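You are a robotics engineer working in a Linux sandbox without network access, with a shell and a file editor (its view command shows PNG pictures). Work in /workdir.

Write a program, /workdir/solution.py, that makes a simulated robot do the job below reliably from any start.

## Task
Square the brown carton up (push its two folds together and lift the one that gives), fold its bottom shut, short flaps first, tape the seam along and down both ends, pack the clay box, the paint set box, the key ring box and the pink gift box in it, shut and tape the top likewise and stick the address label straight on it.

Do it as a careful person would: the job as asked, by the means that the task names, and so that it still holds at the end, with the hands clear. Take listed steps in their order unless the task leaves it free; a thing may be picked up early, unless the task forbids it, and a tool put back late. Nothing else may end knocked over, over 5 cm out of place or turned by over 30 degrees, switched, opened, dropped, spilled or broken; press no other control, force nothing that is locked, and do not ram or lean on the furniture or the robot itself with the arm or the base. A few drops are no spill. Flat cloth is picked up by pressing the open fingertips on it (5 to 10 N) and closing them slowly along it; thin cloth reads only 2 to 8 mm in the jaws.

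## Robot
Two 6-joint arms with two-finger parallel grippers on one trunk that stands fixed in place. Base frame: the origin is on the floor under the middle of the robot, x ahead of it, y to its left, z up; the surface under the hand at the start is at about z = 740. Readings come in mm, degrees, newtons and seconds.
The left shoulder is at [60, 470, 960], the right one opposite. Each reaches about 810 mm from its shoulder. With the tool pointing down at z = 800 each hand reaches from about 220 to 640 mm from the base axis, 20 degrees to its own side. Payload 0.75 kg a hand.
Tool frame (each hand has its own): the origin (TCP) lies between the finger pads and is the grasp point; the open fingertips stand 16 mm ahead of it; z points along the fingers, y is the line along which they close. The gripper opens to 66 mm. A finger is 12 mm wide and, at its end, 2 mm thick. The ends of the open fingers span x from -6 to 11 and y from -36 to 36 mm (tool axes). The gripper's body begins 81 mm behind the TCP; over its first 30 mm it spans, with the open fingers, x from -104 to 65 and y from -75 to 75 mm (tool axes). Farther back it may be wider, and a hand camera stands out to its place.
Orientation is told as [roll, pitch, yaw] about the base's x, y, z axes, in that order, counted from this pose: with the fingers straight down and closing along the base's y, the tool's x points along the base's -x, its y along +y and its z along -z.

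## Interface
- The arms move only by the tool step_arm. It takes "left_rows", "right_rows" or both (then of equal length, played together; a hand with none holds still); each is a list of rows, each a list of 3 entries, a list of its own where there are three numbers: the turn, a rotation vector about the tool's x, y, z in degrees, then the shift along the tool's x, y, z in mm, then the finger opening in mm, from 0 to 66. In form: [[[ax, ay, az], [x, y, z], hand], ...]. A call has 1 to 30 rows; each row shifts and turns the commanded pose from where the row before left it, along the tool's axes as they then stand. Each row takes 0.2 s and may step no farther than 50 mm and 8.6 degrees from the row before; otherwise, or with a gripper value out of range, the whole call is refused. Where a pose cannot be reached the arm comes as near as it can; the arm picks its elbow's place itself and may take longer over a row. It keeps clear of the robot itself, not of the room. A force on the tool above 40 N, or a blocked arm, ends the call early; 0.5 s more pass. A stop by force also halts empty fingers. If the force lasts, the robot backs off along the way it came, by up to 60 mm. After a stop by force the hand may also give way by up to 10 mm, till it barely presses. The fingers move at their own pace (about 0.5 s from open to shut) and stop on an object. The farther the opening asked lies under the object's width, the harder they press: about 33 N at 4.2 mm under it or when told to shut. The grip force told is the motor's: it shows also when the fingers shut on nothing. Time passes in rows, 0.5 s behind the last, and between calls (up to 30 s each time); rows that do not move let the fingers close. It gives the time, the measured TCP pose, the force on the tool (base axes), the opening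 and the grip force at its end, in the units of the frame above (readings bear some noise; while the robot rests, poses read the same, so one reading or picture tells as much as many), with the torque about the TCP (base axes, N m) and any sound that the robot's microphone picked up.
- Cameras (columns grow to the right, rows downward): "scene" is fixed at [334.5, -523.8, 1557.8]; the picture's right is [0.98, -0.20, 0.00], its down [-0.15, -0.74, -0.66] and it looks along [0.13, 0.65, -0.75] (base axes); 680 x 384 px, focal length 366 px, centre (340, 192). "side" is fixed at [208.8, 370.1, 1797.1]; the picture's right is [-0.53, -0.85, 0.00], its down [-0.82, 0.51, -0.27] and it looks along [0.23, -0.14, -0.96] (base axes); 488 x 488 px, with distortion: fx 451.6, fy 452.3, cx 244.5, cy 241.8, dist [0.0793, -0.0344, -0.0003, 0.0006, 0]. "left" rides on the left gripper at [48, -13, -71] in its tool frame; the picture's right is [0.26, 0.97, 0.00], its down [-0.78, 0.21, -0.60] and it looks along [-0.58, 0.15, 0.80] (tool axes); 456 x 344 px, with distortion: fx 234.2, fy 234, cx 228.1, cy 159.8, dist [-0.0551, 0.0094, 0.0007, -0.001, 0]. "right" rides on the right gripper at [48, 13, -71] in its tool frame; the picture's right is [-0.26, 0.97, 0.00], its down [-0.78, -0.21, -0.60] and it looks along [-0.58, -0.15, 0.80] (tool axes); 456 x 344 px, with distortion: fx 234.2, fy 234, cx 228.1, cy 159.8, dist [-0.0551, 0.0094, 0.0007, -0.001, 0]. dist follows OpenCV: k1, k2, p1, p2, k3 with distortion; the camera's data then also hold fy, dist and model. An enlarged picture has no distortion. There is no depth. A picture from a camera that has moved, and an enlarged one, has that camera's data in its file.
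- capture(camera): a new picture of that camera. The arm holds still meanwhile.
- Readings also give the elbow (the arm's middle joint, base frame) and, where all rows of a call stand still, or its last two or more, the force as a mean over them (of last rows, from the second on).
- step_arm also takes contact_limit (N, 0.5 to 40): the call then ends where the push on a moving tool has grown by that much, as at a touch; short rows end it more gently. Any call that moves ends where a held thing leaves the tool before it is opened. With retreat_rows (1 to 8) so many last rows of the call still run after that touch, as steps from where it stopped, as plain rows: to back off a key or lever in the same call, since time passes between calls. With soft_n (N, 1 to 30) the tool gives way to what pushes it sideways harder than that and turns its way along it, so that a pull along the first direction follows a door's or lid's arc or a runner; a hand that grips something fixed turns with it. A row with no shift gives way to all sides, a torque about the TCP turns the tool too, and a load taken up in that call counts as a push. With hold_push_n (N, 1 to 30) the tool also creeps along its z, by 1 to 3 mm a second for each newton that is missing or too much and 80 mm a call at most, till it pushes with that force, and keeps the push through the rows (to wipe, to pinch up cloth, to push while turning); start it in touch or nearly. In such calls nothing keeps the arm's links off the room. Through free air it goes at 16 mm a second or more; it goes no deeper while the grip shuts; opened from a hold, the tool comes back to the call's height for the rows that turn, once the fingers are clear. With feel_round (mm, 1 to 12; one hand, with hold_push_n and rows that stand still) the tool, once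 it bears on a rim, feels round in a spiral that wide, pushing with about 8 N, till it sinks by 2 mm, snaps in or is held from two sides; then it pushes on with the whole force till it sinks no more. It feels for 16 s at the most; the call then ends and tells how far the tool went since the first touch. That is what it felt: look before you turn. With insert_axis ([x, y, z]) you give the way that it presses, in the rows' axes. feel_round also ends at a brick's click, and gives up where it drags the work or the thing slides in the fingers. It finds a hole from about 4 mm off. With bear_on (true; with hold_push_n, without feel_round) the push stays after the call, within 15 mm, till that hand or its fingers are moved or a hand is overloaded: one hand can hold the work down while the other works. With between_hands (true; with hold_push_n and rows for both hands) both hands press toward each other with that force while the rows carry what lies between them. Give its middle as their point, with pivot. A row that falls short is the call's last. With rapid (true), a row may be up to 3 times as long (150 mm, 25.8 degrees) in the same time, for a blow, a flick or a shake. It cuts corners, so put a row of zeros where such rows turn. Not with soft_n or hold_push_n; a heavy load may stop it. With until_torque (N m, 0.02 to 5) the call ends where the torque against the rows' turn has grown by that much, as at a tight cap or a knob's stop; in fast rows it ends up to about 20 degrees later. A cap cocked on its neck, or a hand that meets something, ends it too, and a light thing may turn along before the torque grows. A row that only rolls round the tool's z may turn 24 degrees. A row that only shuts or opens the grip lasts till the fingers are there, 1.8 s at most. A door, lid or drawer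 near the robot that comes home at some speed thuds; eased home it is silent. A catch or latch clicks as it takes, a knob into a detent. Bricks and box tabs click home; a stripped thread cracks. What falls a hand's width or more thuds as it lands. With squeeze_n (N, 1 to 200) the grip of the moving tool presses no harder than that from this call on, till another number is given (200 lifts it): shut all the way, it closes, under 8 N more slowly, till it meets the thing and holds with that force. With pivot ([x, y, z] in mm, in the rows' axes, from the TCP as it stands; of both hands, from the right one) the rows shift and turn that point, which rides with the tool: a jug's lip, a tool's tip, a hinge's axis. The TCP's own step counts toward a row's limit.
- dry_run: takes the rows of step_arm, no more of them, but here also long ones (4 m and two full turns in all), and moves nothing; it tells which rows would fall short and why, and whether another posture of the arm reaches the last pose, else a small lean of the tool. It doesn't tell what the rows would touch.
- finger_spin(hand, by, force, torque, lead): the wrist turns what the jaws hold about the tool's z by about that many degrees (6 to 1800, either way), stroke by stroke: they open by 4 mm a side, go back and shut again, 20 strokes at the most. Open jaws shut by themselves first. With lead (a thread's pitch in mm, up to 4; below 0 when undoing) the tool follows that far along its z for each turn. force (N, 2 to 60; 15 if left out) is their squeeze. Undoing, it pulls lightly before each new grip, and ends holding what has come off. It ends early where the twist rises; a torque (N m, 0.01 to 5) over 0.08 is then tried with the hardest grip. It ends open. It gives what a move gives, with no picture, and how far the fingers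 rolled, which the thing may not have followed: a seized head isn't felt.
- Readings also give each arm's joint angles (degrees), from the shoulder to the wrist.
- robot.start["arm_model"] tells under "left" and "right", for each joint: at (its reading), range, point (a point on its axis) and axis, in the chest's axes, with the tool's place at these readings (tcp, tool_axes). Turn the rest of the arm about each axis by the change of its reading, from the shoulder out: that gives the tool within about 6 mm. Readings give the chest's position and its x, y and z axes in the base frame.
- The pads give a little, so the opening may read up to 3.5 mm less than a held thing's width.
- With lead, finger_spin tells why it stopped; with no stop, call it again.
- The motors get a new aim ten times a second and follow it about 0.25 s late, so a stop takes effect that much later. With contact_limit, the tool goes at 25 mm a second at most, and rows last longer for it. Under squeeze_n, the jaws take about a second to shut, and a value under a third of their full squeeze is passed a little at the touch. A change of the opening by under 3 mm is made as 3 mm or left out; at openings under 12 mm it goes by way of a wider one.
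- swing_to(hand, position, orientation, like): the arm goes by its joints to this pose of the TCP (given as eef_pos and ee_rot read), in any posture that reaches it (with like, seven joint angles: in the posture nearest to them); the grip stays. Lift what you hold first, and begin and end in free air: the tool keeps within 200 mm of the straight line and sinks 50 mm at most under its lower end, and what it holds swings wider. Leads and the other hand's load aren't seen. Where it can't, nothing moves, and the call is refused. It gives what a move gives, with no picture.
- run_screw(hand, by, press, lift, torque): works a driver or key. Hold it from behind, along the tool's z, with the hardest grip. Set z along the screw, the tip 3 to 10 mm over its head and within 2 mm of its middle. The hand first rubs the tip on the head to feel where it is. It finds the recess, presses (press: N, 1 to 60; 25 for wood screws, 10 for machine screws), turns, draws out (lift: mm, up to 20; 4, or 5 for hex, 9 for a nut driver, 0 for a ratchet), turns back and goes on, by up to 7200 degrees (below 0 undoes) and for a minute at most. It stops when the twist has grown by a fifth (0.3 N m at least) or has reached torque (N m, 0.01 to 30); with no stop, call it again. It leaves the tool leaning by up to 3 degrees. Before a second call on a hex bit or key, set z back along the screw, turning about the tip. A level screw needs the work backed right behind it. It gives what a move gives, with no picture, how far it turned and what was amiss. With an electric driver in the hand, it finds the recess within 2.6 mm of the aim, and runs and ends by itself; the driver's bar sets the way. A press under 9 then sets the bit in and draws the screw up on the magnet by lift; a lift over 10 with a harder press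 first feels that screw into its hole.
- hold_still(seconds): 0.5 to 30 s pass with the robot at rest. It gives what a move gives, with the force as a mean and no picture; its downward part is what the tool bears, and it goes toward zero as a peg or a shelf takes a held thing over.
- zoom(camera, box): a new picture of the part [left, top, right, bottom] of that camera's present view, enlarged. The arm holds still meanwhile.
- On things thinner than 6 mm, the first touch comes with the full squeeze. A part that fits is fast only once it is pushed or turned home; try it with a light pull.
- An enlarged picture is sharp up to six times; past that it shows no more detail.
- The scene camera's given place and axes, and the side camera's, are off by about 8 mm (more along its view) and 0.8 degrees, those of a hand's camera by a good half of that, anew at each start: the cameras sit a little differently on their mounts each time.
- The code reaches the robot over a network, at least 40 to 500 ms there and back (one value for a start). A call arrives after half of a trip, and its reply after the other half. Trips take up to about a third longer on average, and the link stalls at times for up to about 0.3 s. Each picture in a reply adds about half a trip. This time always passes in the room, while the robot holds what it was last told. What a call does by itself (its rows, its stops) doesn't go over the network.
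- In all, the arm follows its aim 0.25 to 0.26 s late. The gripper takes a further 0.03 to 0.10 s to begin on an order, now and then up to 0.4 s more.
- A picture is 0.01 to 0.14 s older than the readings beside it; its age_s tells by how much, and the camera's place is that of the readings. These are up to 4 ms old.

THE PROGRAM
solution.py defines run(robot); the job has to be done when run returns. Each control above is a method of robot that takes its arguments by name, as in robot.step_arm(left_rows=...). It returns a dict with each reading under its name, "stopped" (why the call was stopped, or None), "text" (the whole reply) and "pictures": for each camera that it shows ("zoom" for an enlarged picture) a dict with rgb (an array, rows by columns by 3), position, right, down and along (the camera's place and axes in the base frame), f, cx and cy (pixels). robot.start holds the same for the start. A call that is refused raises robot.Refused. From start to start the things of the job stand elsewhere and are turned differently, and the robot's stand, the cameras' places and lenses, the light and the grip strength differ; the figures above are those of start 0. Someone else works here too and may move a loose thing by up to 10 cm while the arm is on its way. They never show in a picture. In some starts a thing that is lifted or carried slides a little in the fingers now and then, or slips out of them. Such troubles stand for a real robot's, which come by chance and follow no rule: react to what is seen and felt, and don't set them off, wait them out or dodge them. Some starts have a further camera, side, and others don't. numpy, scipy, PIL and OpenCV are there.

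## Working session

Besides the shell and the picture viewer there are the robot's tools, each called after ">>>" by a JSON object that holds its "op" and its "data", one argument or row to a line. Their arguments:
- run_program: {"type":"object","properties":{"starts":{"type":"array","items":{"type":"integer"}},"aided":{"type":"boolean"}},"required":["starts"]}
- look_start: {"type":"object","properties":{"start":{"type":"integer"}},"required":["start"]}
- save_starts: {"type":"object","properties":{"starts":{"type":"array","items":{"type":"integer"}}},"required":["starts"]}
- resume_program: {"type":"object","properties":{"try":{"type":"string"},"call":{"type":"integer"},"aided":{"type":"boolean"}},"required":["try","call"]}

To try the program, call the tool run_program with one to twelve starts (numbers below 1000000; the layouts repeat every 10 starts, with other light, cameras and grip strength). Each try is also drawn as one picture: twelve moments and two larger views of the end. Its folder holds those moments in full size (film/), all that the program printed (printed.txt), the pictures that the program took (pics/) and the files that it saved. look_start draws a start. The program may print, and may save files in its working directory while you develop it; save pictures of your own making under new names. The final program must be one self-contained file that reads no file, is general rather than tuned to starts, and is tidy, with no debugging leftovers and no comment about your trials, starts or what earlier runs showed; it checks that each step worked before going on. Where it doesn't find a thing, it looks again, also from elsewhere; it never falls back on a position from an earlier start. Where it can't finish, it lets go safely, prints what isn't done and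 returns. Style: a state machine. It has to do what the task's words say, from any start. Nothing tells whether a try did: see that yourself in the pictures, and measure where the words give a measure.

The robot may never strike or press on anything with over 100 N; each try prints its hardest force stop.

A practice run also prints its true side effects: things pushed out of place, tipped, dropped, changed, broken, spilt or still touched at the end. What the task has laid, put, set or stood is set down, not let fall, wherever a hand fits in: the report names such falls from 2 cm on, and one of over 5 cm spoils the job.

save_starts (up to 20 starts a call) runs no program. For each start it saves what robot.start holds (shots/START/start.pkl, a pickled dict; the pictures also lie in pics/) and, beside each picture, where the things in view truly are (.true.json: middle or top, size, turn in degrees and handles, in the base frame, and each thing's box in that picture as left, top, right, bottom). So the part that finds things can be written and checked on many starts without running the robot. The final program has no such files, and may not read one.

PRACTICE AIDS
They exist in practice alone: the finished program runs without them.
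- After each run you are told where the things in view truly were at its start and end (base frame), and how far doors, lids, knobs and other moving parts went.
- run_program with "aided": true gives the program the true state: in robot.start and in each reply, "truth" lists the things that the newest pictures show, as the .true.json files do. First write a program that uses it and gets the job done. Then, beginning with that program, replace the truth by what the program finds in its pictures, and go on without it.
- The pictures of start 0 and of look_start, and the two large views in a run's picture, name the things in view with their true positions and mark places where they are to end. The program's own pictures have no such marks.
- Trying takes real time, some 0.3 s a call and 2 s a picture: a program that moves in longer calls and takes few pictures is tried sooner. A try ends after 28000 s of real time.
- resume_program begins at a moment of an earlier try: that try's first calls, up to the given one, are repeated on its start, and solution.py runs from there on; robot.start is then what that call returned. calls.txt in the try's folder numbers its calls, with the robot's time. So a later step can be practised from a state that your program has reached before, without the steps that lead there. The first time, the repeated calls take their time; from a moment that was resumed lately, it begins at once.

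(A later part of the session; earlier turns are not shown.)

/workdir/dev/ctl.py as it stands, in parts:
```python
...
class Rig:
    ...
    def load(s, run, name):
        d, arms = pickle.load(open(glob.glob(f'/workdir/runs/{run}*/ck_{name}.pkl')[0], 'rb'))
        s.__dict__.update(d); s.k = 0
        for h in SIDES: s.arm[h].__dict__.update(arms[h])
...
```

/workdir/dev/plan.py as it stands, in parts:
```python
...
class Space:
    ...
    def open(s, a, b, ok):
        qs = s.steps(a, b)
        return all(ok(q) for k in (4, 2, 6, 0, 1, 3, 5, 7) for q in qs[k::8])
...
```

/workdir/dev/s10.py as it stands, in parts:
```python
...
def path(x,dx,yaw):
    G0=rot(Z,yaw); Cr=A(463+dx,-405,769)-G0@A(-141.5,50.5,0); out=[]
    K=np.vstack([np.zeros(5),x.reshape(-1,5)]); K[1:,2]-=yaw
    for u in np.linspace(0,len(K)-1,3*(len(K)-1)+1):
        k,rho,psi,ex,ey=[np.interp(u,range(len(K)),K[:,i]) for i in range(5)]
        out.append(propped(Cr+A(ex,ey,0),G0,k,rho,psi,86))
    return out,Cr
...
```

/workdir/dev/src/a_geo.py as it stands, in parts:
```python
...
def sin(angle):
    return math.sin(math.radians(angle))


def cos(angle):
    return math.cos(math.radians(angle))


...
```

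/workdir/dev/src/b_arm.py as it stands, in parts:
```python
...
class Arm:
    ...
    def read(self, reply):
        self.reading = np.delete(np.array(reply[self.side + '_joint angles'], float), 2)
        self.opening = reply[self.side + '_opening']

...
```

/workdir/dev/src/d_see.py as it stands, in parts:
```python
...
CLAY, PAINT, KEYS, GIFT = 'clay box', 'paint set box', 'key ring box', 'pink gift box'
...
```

View /workdir/pics/m.png

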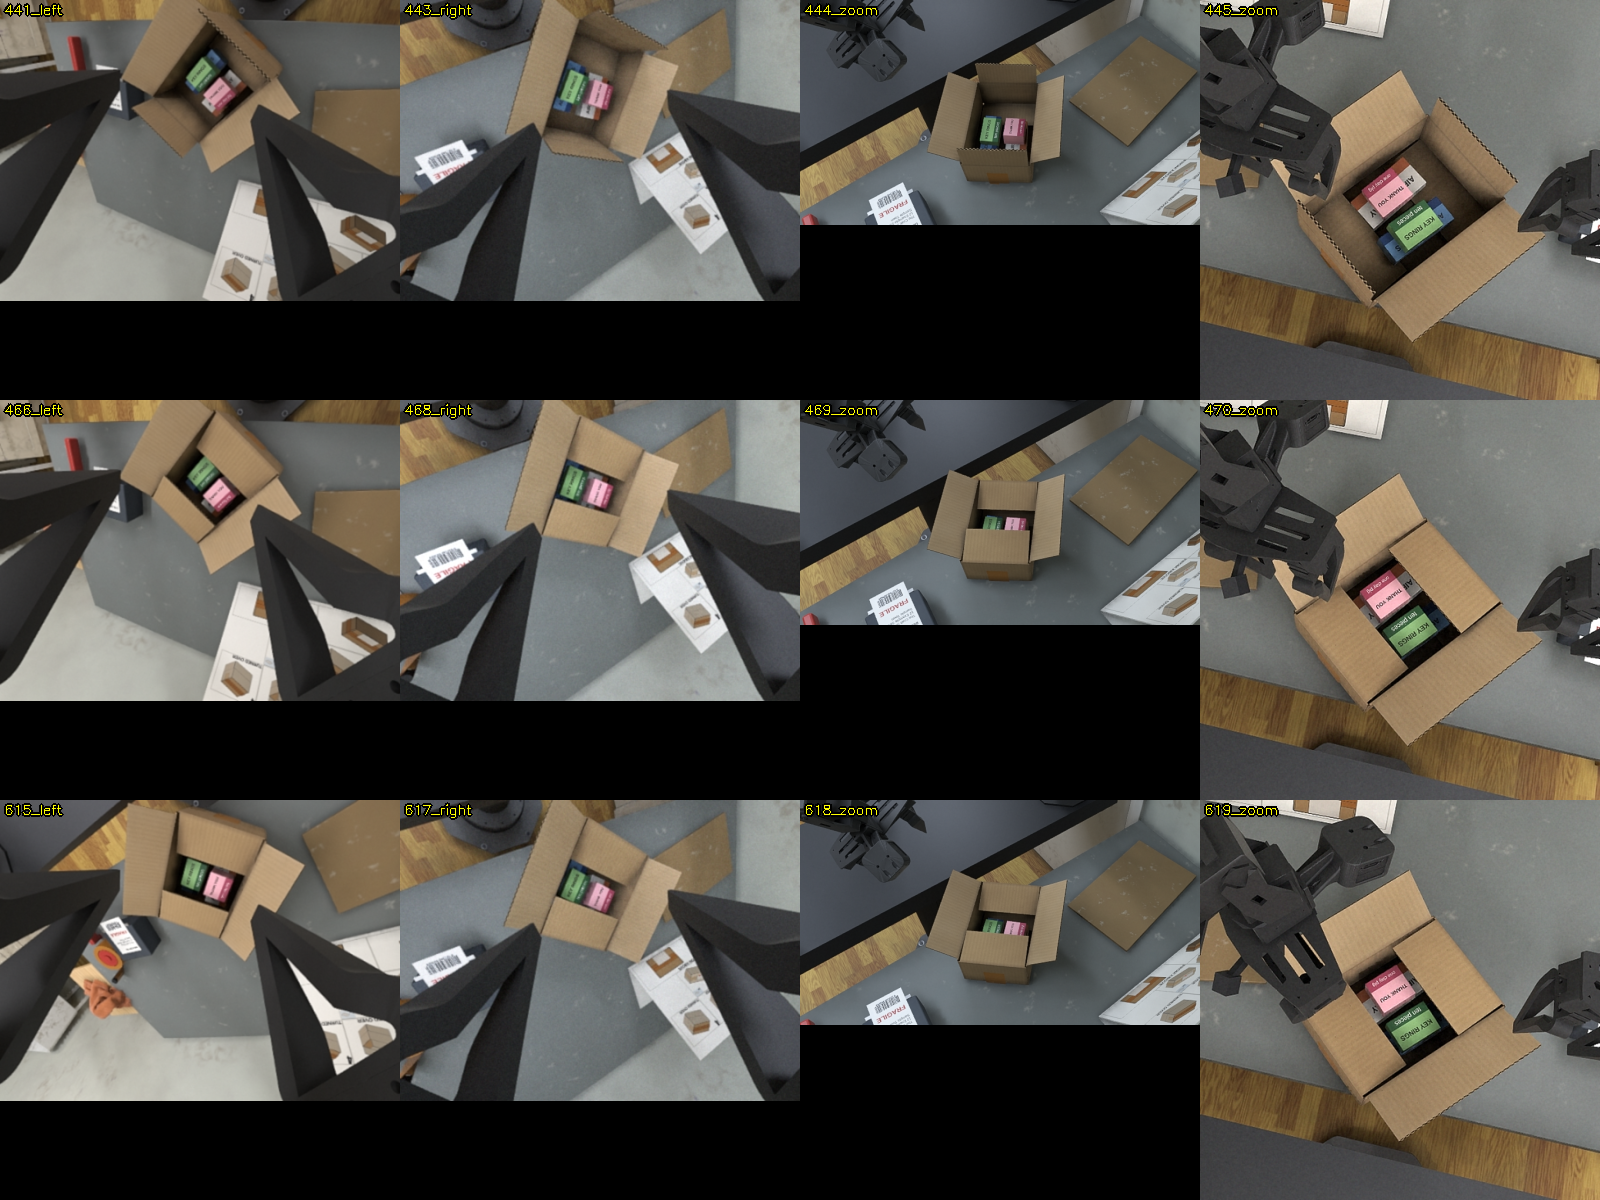

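```bash
cd /workdir; cat > /tmp/crease.py <<'E'
import glob,re,os
out=[]
for f in sorted(glob.glob('/workdir/runs/1[12]*/log.txt')):
    L=open(f).read().split('\n'); r=[]
    for i,l in enumerate(L):
        if 'STATE crease' in l:
            os_=[]
            for m in L[i+1:i+30]:
                if 'STATE' in m: break
                o=re.findall(r' o(-?[\d.]+) F',m)
                if len(o)==2: os_.append(tuple(map(float,o)))
                if 'FAILED' in m: os_.append('FAIL')
            r.append([o for o in os_ if o=='FAIL' or max(o)<40])
    g=[l for l in L if ' grip ' in l]
    if r: print(os.path.basename(os.path.dirname(f)), g[0].split()[-1] if g else '', [x[:1]+[y for y in x if y=='FAIL'] for x in r])
E
python3 /tmp/crease.py
```

```text
111_start60 21.5 [[(6.4, 6.7)], [(7.0, 7.1)]]
111_start61 29.1 [[(7.0, 6.3)], [(7.0, 8.0)]]
111_start62 26.7 [[(6.6, 6.3)], [(6.3, 6.6)]]
111_start63 21.0 [[(6.2, 6.6)], [(6.6, 7.0)]]
111_start64 33.2 [[(6.5, 6.5)], [(6.2, 6.2)]]
111_start65 33.1 [[(6.2, 6.7)], [(6.7, 6.2)]]
111_start66 33.5 [[(6.6, 6.6)], [(6.5, 6.1)]]
111_start67 27.0 [[(6.6, 6.6)], [(6.6, 6.4)]]
111_start69 24.1 [[(7.0, 6.6)], [(6.6, 7.3)]]
114_start70 22.4 [[(7.2, 6.8)]]
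114_start71  [[(6.6, 6.8)]]
114_start72  [[(6.5, 6.8)]]
114_start73 32.5 [[(6.1, 6.1)]]
114_start74  [[(6.8, 6.7)]]
114_start75 33.2 [[(6.8, 6.2)]]
114_start76  [[(6.7, 6.5)]]
114_start77 24.4 [[(6.3, 6.0)]]
114_start78 26.8 [[(6.5, 6.2)]]
114_start79  [[(6.8, 6.7)]]
116_start80 33.3 [[(6.7, 6.7)], [(7.0, 6.7)]]
116_start81 33.1 [[(6.6, 6.6)], [(6.3, 6.6)]]
116_start82 33.2 [[(5.9, 5.7)], [(6.6, 6.4)]]
116_start83 30.8 [[(6.5, 6.5)], [(6.5, 6.5)]]
116_start84 23.9 [[(6.8, 6.2)], [(6.8, 7.2)]]
116_start85 32.7 [[(6.8, 6.1)], [(6.8, 6.8)]]
116_start87 28.0 [[(6.5, 6.8)], [(7.1, 6.5)]]
116_start88 28.3 [[(6.2, 6.4)], [(6.7, 6.4)]]
116_start89 29.5 [[(6.8, 6.3)], [(6.6, 6.5)]]
117_start86  [[(7.2, 6.2)]]
121_start105 25.4 [[(6.5, 6.1)], [(7.2, 6.5)]]
121_start108 23.6 [[(7.1, 6.6)], [(6.7, 6.4)]]
121_start90 28.5 [[(6.8, 6.5)], [(7.2, 6.5)]]
121_start91 33.2 [[(6.3, 6.3)], [(6.5, 6.3)]]
121_start92 32.7 [[(6.3, 5.9)], [(6.6, 6.3)]]
121_start93 25.3 [[(6.2, 6.8)], [(7.1, 7.8)]]
121_start94 23.7 [[(6.6, 6.2)], [(6.6, 5.9)]]
121_start95 32.8 [[(6.2, 6.0)], [(6.0, 6.2)]]
121_start96 23.3 [[(6.8, 6.5)], [(7.2, 6.5)]]
121_start97 20.9 [[(6.8, 6.2)], [(7.2, 6.5)]]
121_start98 32.3 [[(5.4, 6.7)], [(6.4, 6.6)]]
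121_start99 32.2 [[(6.6, 6.6)]]
123_start90 29.1 [[(6.8, 6.8)], [(7.2, 6.7)]]
123_start91 32.9 [[(6.5, 6.5)], [(6.8, 6.5)]]
123_start92 33.0 [[(6.3, 7.0)], [(6.6, 6.6)]]
123_start93 25.3 [[(6.5, 6.8)], [(6.8, 7.1)]]
123_start94 24.4 [[(6.2, 6.6)], [(6.6, 5.9)]]
123_start95 32.8 [[(6.7, 6.0)], [(7.1, 6.2)]]
123_start96 23.3 [[(6.5, 6.5)], [(6.5, 6.8)]]
123_start97 21.3 [[(6.8, 6.5)], [(6.5, 6.5)]]
123_start99 32.2 [[(6.8, 6.6)], [(6.8, 7.5)]]
124_start108 24.6 [[(6.7, 6.1)], [(6.2, 7.2)]]
124_start115 33.5 [[(6.8, 6.2)], [(6.6, 6.8)]]
124_start118 31.7 [[(6.6, 6.1)], [(6.2, 6.7)]]
124_start88 27.7 [[(6.7, 6.0)], [(6.7, 6.2)]]
124_start92 32.7 [[(5.9, 6.3)], [(6.6, 6.3)]]
124_start94 23.7 [[(7.0, 6.6)], [(6.2, 6.2)]]
124_start96 23.4 [[(6.8, 7.2)], [(7.2, 6.8)]]
124_start97 21.4 [[(7.5, 6.2)], [(6.5, 6.8)]]
124_start98 32.0 [[(7.0, 6.2)], [(6.9, 6.6)]]
124_start99 32.1 [[(6.6, 6.5)], [(6.6, 6.5)]]
```

```bash
cd /workdir
cat > solution.py <<'E'
import pickle
def run(robot):
    r = robot.start
    def show(tag, r):
        print(tag, *[f"{h}: p{r[h+'_eef_pos']} r{r[h+'_ee_rot']} o{r[h+'_opening']} g{r[h+'_grip_force']} F{r[h+'_force']}" for h in ('left', 'right')], r.get('stopped'))
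    show('start', r)
    for cam in ('left', 'right', 'scene', 'side'):
        p = robot.capture(camera=cam)
        if cam == 'side':
            pickle.dump(p.get('truth'), open('truth.pkl', 'wb'))
            print([(t['name'][13:], t.get('now')) for t in p.get('truth', []) if 'top flap' in t['name']])
    robot.zoom(camera='scene', box=[270, 110, 470, 260])
    show('still', robot.hold_still(seconds=2))
    z = [[0, 0, 0], [0, 0, 0], 0]
    show('shut again', robot.step_arm(left_rows=[z] * 5, right_rows=[z] * 5))
E
```

```text
(no output)
```

>>> {"op": "resume_program", "data": {
  "try": "125_start133",
  "call": 402,
  "aided": true
}}

```text
start 133: the program ran to its end; ended at 800 s after 7 calls; force stops 0; side effects: carton right is still touched; carton left is still touched; carton left top is still touched; carton right top is still touched; picture: runs/126_start133/film.png
truly, at the start (base frame, mm): brown carton middle [460.0, 105.0, 742.0], turned -106.0 degrees; clay box middle [467.0, 301.0, 765.0], turned -167.0 degrees; brown carton inside top [417.0, 117.0, 818.0], turned -106.0 degrees; paint set box middle [453.0, 380.0, 763.0], turned -174.0 degrees; key ring box middle [439.0, 458.0, 761.0], turned -164.0 degrees; pink gift box middle [425.0, 537.0, 767.0], turned -177.0 degrees; address label middle [423.0, -260.0, 815.0], turned -94.0 degrees; brown carton back bottom flap middle [334.0, -15.0, 751.0], turned to 0.0 degrees (shut 90.0, open 0.0); brown carton back wall middle [420.0, -39.0, 751.0], turned to 178.0 degrees (shut 90.0, open 0.0); brown carton front bottom flap middle [374.0, 129.0, 742.0], turned to 0.0 degrees (shut 90.0, open 0.0); brown carton left bottom flap middle [387.0, 162.0, 748.0],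 turned to 0.0 degrees (shut 90.0, open 0.0); brown carton back top flap middle [505.0, -63.0, 751.0], turned to 0.0 degrees (shut 90.0, open 0.0); brown carton left wall middle [469.0, 139.0, 748.0], turned to 2.0 degrees (shut 90.0, open 0.0); order ware board middle [451.0, 420.0, 744.0], turned -170.0 degrees; door lever middle [89.0, 671.0, 1021.0], turned to -0.0 degrees (shut 0.0, open 40.0); brown carton front top flap middle [545.0, 82.0, 742.0], turned to 0.0 degrees (shut 90.0, open 0.0)
truly, at the end (base frame, mm): brown carton middle [336.0, -28.0, 792.0], turned 139.0 degrees; clay box middle [415.0, 47.0, 763.0], turned 143.0 degrees; brown carton inside top [386.0, 30.0, 748.0], turned 139.0 degrees; paint set box middle [368.0, 3.0, 761.0], turned 139.0 degrees; key ring box middle [366.0, 8.0, 787.0], turned 138.0 degrees; pink gift box middle [407.0, 50.0, 797.0], turned 140.0 degrees; address label middle [423.0, -260.0, 815.0], turned -94.0 degrees; brown carton right top flap middle [302.0, 101.0, 801.0], turned to 172.0 degrees (shut 90.0, open 0.0); brown carton left top flap middle [449.0, -26.0, 809.0], turned to 141.4 degrees (shut 90.0, open 0.0); brown carton right wall middle [298.0, 105.0, 792.0], turned to 87.4 degrees (shut 90.0, open 0.0); brown carton left wall middle [468.0, -41.0, 792.0], turned to 87.4 degrees (shut 90.0, open 0.0); brown carton left bottom flap middle [438.0, -17.0, 745.0], turned to 89.9 degrees (shut 90.0, open 0.0); brown carton right bottom flap middle [328.0, 81.0, 746.0], turned to 90.0 degrees (shut 90.0, open 0.0); brown carton back wall middle [431.0, 92.0, 792.0], turned to 92.6 degrees (shut 90.0, open 0.0); brown carton back bottom flap middle [406.0, 63.0, 742.0], turned to 90.2 degrees (shut 90.0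, open 0.0); brown carton front bottom flap middle [360.0, 1.0, 742.0], turned to 90.3 degrees (shut 90.0, open 0.0)
truly, parts that move: brown carton back bottom flap turns from 90 (shut) to 0 (open) degrees: 0 at the start, -1.3 to 91 on the way, 90.2 at the end; brown carton back wall turns from 90 (shut) to 0 (open) degrees: 178 at the start, 70.9 to 178 on the way, 92.6 at the end; brown carton front bottom flap turns from 90 (shut) to 0 (open) degrees: 0 at the start, -1.5 to 91 on the way, 90.3 at the end; brown carton left bottom flap turns from 90 (shut) to 0 (open) degrees: 0 at the start, -0.6 to 172 on the way, 89.9 at the end; brown carton back top flap turns from 90 (shut) to 0 (open) degrees: 0 at the start, -110.9 to 2 on the way, -56.1 at the end; brown carton left wall turns from 90 (shut) to 0 (open) degrees: 2 at the start, 2 to 109.1 on the way, 87.4 at the end; door lever turns from 0 (shut) to 40 (open) degrees: -0 at the start, -0 to -0 on the way, -0 at the end; brown carton front top flap turns from 90 (shut) to 0 (open) degrees: 0 at the start, -118.2 to 4.2 on the way, -60 at the end
start left: p[304.0, 108.0, 822.8] r[-2.0, -18.9, 52.3] o6.7 g33.1 F[4.4, -10.1, 0.3] right: p[469.7, -19.3, 829.8] r[1.4, -21.2, 48.7] o25.8 g32.9 F[-5.9, -5.6, 6.3] None
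[('right top flap', 172.0), ('left top flap', 141.3)]
still left: p[304.0, 108.1, 822.9] r[-2.2, -18.8, 52.5] o6.7 g33.1 F[3.9, -8.2, 0.0] right: p[469.8, -19.3, 829.8] r[1.4, -21.2, 48.6] o25.8 g32.1 F[-5.8, -4.9, 7.3] None
shut again left: p[304.1, 108.2, 822.9] r[-2.2, -18.8, 52.5] o6.7 g33.5 F[4.2, -7.8, 0.5] right: p[469.8, -19.3, 829.8] r[1.5, -21.2, 48.6] o25.8 g31.8 F[-5.0, -4.0, 5.7] None
```

```bash
cd /workdir; cp dev/clean_125.py solution.py; P=runs/126_start133/pics; ls $P; python3 dev/mos.py 3 520 $P/*.png
```

```text
451_left.json
451_left.png
452_right.json
452_right.png
453_scene.json
453_scene.png
454_side.json
454_side.png
455_zoom.json
455_zoom.png
/workdir/runs/126_start133 5 (912, 1560, 3)
```

View /workdir/pics/m.png

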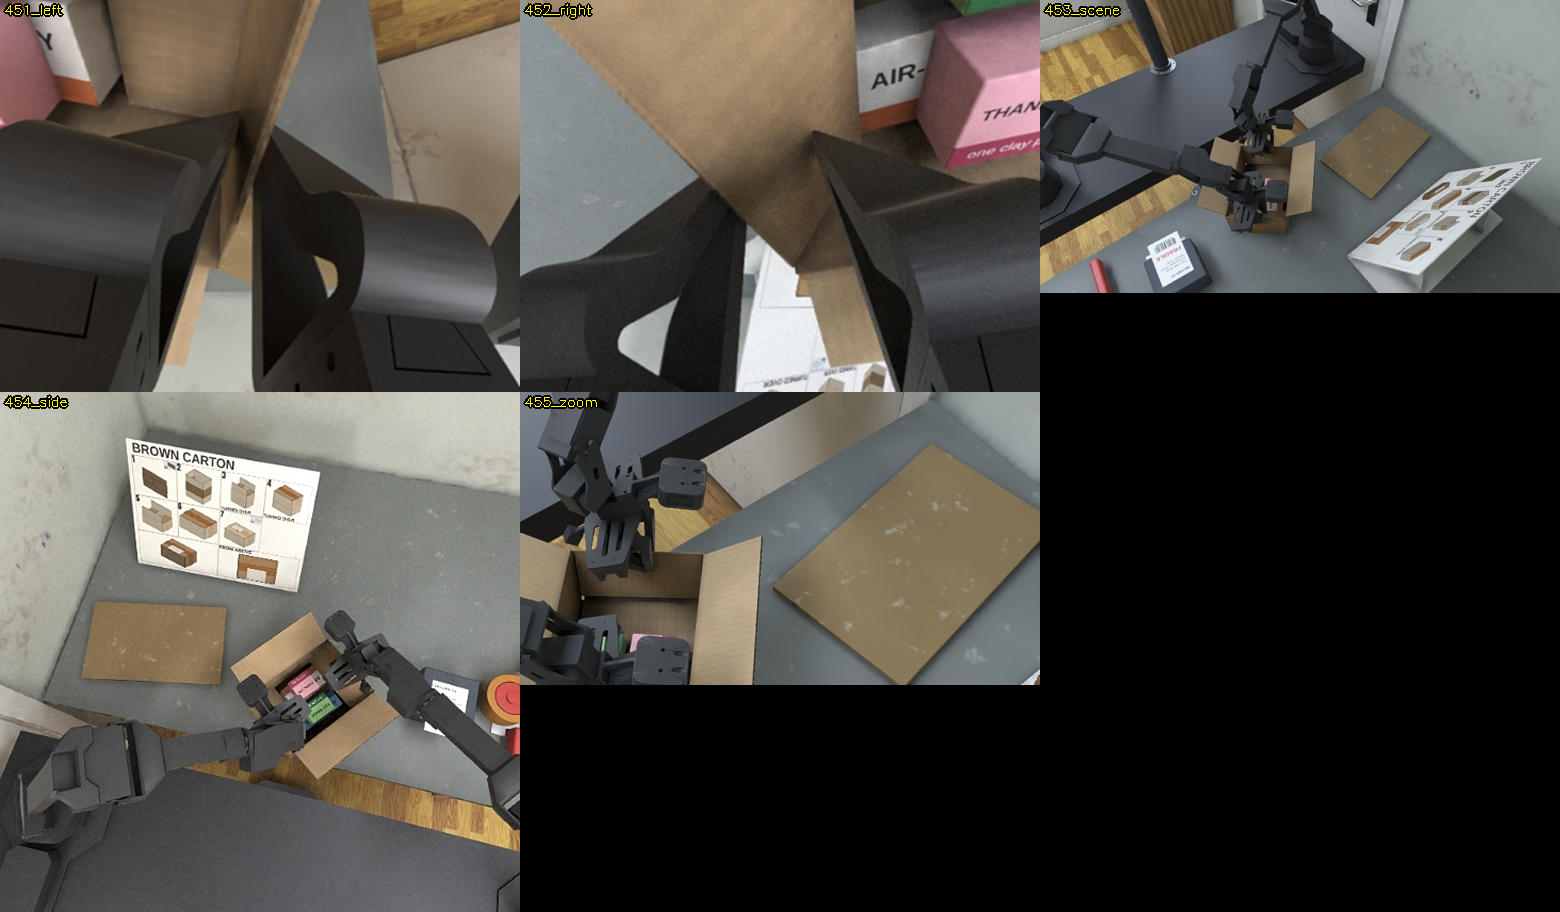

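```bash
cd /workdir
grep -n "def take_box" -B32 -A95 solution.py
```

```text
1818-        self.release_between_hands(low)
1819-        return self.spread
1820-
1821-    def spread(self):
1822-        """Bend the long flaps outward, to make room for the hand."""
1823-        if self.carton.stance == UPTURNED:
1824-            return self.flip
1825-        carton = self.see_carton(self.carton.folded(0, -55, 0, -55))
1826-        if max(carton.flaps[1], carton.flaps[3]) < -40:
1827-            return self.take_box
1828-        for side, pose in zip(SIDES, spreaders(carton, 9, 105)):
1829-            self.go(side, pose)
1830-        self.move_both(spreaders(carton, 16, 60), step=12)
1831-        self.move_both(*[spreaders(carton, angle, 52, np.clip(1 - angle / 4, 0, 7)) for angle in range(5, -121, -5)])
1832-        self.move_both(*[spreaders(carton, angle) for angle in range(-110, -30, 10)])
1833-        self.move_both([arm.aim.shifted(Z * 60) for arm in self.arm.values()])
1834-        self.expect(carton.folded(0, -55, 0, -55))
1835-        return self.spread
1836-
1837-    def box_grip(self, name):
1838-        """The pose from which to take a box across its width, with the most room for the fingers."""
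1839-        (x, y, yaw, _), (length, width, height) = self.place[name], SIZES[name]
1840-        on_board = self.obstacles[BOARD].distance(vec(x, y, TABLE + 4)) < 0
1841-        top = vec(x, y, TABLE + 9 * on_board + max(24, height - 3))
1842-        others = [self.obstacles[other] for other in self.obstacles if other not in (name, BOARD)]
1843-        homeward = unit((SHOULDER[LEFT] + Y * 100 - top) * (1, 1, 0))
1844-        ways = [rot(Z, yaw + turn) @ X for turn in range(0, 360, 90 if length == width else 180)]
1845-        poses = [Pose(top, axes_zx(leaning(way, 12), way), min(66, width + 16)) for way in ways]
1846-        poses = [pose for pose in poses if self.left.postures(pose.shifted(Z * 60), 1, 6)]
1847-        check(poses, f'the {name} is out of reach')
1848-        return max(poses, key=lambda pose: min(clearance(pose, others), 3) + pose.R[:, 0] @ homeward)
1849-
1850:    def take_box(self):
1851-        """Pick up the next box, after a last look from close by in case it has been moved."""
1852-        if not self.unpacked:
1853-            self.done.add(PACKED)
1854-            return self.true_up
1855-        name = self.unpacked[0]
1856-        self.park(RIGHT)
1857-        self.find(name, LEFT, self.place[name], 130)
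1858-        pick = self.box_grip(name)
1859-        self.go(LEFT, pick.shifted(Z * 70).having(jaw=66))
1860-        self.move(LEFT, pick.shifted(Z * 37), step=10)
1861-        kind, found = KINDS[name], self.place[name]
1862-        now = fit([self.picture(LEFT)], kind.at, found, (4, 4, 2, 1), kind.colour, (9, 5, 3, 3), step=3)
1863-        if now.share < .4 or norm((now.x - found)[:2]) > 7:
1864-            self.shift(LEFT, Z * 70)
1865-            return self.take_box
1866-        self.move(LEFT, pick.shifted((now.x - found)[:3] * (1, 1, 0)), step=6)
1867-        self.settle(LEFT)
1868-        self.grip(LEFT, 0)
1869-        check(abs(self.left.opening - SIZES[name][1] + 1) < 5, f'the {name} is not between the fingers')
1870-        self.left.held = np.array([(x, 0, 18, 34) for x in (-30, 0, 30)], float)
1871-        del self.obstacles[name]
1872-        self.shift(LEFT, Z * 60, step=10)
1873-        return self.put_box
1874-
1875-    def put_box(self):
1876-        """The long boxes go on the carton's floor, the small ones on those; all keep clear of the short flaps."""
1877-        name, carton = self.unpacked[0], self.carton
1878-        (_, width, height), (aside, floor, tilt) = SIZES[name], SLOTS[name]
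1879-        put = Pose(carton.point(0, aside - .3 * tilt, TABLE + floor + height + 3 + .4 * abs(tilt)),
1880-                   rot(carton.t, -tilt) @ axes_zx(leaning(carton.t, 12), carton.t), 0)
1881-        self.go(LEFT, put.shifted(Z * (985 - put.p[2])))
1882-        self.move(LEFT, put.shifted(Z * 32))
1883-        try:
1884-            self.move(LEFT, put, step=5)
1885-        except Stopped:
1886-            check(self.left.pose.p[2] < put.p[2] + 26, f'the {name} does not go down')
1887-        self.left.held = EMPTY
1888-        self.grip(LEFT, width + 8)
1889-        self.shift(LEFT, Z * 30 - carton.w * tilt / 2, Z * (930 - put.p[2]), step=12)
1890-        return self.inspect_box
1891-
1892-    def inspect_box(self):
1893-        """A box is packed once its colour shows inside the carton; until then it is fetched from where it lies."""
1894-        name, carton = self.unpacked[0], self.see_carton(sides=(LEFT,))
1895-        inside = carton.point(*np.mgrid[-98:99:4, -62:63:4].reshape(2, -1, 1), TABLE + 60)
1896-        for bearing, slope in ((125, 62), (150, 80)):
1897-            for view in self.look(LEFT, carton.point(0, 0, carton.top + 26), bearing, slope, 390):
1898-                areas = {box: 16 * (view.sample(KINDS[box].colour, view.project(inside)) > .5).sum() for box in BOXES}
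1899-                if areas[name] - self.colours_inside[name] > .4 * np.prod(SIZES[name][:2]):
1900-                    self.colours_inside = areas
1901-                    self.unpacked.remove(name)
1902-                    self.obstacles.pop(name, None)
1903-                    return self.take_box
1904-        return self.take_box
1905-
1906-    # ---- the label
1907-
1908-    def fetch_label(self):
1909-        """Pinch the end of the label that stands out of the feeder, and peel it off."""
1910-        carton = self.see_carton()
1911-        self.find(LABEL, RIGHT, self.place[LABEL], 130)
1912-        x, y, yaw, _ = self.place[LABEL]
1913-        way = rot(Z, yaw) @ X
1914-        pinch = label_holder(vec(x, y, KINDS[LABEL].height + 4) - way * 57, yaw, 30, 26)
1915-        self.go(RIGHT, pinch.shifted(Z * 40 - way * 45), -1)
1916-        self.move(RIGHT, pinch.shifted(Z * 10 - way * 30), step=10)
1917-        self.settle(RIGHT)
1918-        self.move(RIGHT, pinch, step=5)
1919-        self.settle(RIGHT)
1920-        self.grip(RIGHT, 0)
1921-        self.shift(RIGHT, Z * 12 - way * 5, Z * 23 - way * 7, step=4)
1922-        self.shift(RIGHT, Z * 25 - way * 18, Z * 50, step=6)
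1923-        return self.see_label
1924-
1925-    def label_hand(self, s, height, jaw=0):
1926-        """The right hand's pose with the label's held edge at this place over the carton."""
1927-        carton, (shift, twist) = self.carton, self.label_error
1928-        edge = carton.point(s, LABEL_ASIDE, carton.top + height)
1929-        return label_holder(edge - shift, carton.heading - 180 - twist, 24, jaw)
1930-
1931-    def see_label(self):
1932-        """Measure how the label hangs from the fingers."""
1933-        carton, self.label_error = self.carton, (ZERO, 0)
1934-        self.move(RIGHT, self.label_hand(36, 110), self.label_hand(36, 95))
1935-        self.settle(RIGHT)
1936-        middle = carton.point(0, LABEL_ASIDE, carton.top + 60)
1937-        views = self.look(LEFT, middle, 70, 60, 330) + self.close_ups(middle, 300)
1938-        wanted = vec(*carton.point(36, LABEL_ASIDE, 0)[:2], carton.heading - 180, carton.top + 95, 15)
1939-        starts = [wanted + np.eye(5)[2] * turn for turn in range(-24, 25, 8)]
1940-        start = search(views, hanging_label, starts, white, 24, 4)
1941-        result = fit(views, hanging_label, start, (8, 8, 8, 4, 6), white, step=5)
1942-        check(result.share > .4, 'the label is not in the hand')
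1943-        self.label_error = (result.x - wanted)[[0, 1, 3]], (result.x - wanted)[2]
1944-        self.move(RIGHT, self.label_hand(36, 72), step=6)
1945-        self.settle(RIGHT)
```

```bash
cd /workdir; cat > /tmp/offs.py <<'E'
import glob,pickle,os,numpy as np,sys
N=['clay box','paint set box','key ring box','pink gift box']
rows=[]
for f in sorted(glob.glob('/workdir/runs/1[12]*/views.pkl')):
    V=[]
    with open(f,'rb') as h:
        while True:
            try: d=pickle.load(h); V.append((d['state'],d['truth']))
            except Exception as e: break
    best=None; seen_pack=False
    for st,tr in V:
        if st=='inspect_box': seen_pack=True
        if seen_pack and st in('true_up',):
            T={t['name']:t for t in tr}
            if best is None: best={}
            for k,v in T.items(): best.setdefault(k,v)
        if seen_pack and st=='shut': break
    if not best or 'brown carton' not in best or not all(n in best for n in N): continue
    c=best['brown carton']; yaw=np.radians(c['yaw']); t=np.array([np.cos(yaw),np.sin(yaw)]); w=np.array([t[1],-t[0]])
    if 'brown carton inside' in best: O=np.array(best['brown carton inside'].get('top',best['brown carton inside'].get('centre'))[:2])
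    else: continue
    r=[(np.array(best[n]['centre'][:2])-O)@t for n in N]; ww=[(np.array(best[n]['centre'][:2])-O)@w for n in N]
    y=[(best[n]['yaw']-c['yaw']+90)%180-90 for n in N]
    rows.append(r); print(os.path.basename(os.path.dirname(f)),np.round(r,0),np.round(ww,0),np.round(y))
rows=np.array(rows); print(rows.mean(0),rows.std(0),rows.min(0),rows.max(0))
E
python3 /tmp/offs.py
```

```text
123_start90 [3. 4. 6. 3.] [ 33. -34. -26.  28.] [ 0.  0. -1.  0.]
123_start91 [ 3. -3.  3. -0.] [ 33. -32. -25.  28.] [ 0.  0. -1.  0.]
123_start92 [-0. -0.  3.  3.] [ 34. -32. -25.  28.] [-1.  1.  0.  1.]
123_start93 [1. 4. 3. 3.] [ 31. -32. -25.  28.] [-1.  1. -1.  0.]
123_start94 [ 1. -2. -0.  5.] [ 33. -32. -23.  27.] [  1.   0.  -1. -89.]
123_start95 [ 0. -4. -1. -1.] [ 36. -34. -32.  28.] [-1.  2.  0.  1.]
123_start96 [-2.  0.  2.  0.] [ 35. -32. -25.  29.] [0. 1. 1. 1.]
123_start97 [-0. -2.  2.  2.] [ 32. -33. -26.  27.] [  0.   0.  -1. -90.]
123_start99 [2. 2. 4. 7.] [ 33. -31. -26.  27.] [  1.   0.   0. -89.]
124_start108 [-2.  6.  6. -1.] [ 34. -33. -27.  30.] [-2.  1. -1. -2.]
124_start115 [4. 1. 4. 2.] [ 33. -33. -25.  27.] [0. 0. 0. 2.]
124_start118 [-6. -3.  0. -1.] [ 38. -33. -30.  32.] [-5. -1.  2.  3.]
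124_start88 [-3. -4. -0. -3.] [ 33. -31. -28.  29.] [0. 1. 1. 0.]
124_start92 [ 2. -0.  2. -2.] [ 33. -28. -23.  30.] [1. 0. 0. 1.]
124_start94 [3. 0. 4. 4.] [ 31. -33. -26.  27.] [  1.  -1.   1. -88.]
124_start96 [-0.  2.  5.  4.] [ 35. -31. -24.  29.] [-2.  1.  0.  1.]
124_start97 [ 0. -2. -1.  0.] [ 31. -31. -26.  27.] [  0.   0.  -2. -90.]
124_start98 [-2. -1.  1.  1.] [ 34. -33. -28.  29.] [-1.  0. -1.  0.]
124_start99 [4. 6. 4. 5.] [ 30. -31. -24.  27.] [  0.   1.  -2. -89.]
[0.41462686 0.22933812 2.47192367 1.53874406] [2.72847144 3.01691049 2.20249656 2.6082506 ] [-6.23521021 -4.08599626 -1.24182871 -3.13181259] [4.45576676 6.29535888 6.1066663  6.59025118]
```

```bash
cd /workdir; P=runs/125_start133/pics; ls $P | grep png | sort -n | awk -F_ '$1>335 && $1<446' | tr '\n' ' '; python3 dev/mos.py 5 330 $(ls $P/*.png | awk -F/ '{split($NF,a,"_"); if (a[1]>=338 && a[1]<=395) print a[1], $0}' | sort -n | cut -d' ' -f2)
```

```text
336_right.png 337_zoom.png 338_zoom.png 347_left.png 349_right.png 350_zoom.png 351_zoom.png 354_left.png 357_left.png 369_left.png 370_zoom.png 371_zoom.png 373_left.png 376_left.png 379_left.png 390_left.png 391_zoom.png 392_zoom.png 394_left.png 397_left.png 399_left.png 402_left.png 414_left.png 415_zoom.png 416_zoom.png 418_left.png 421_left.png 424_left.png 435_left.png 436_zoom.png 437_zoom.png 439_left.png 441_left.png 443_right.png 444_zoom.png 445_zoom.png /workdir/runs/126_start133 17 (1238, 1650, 3)
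```

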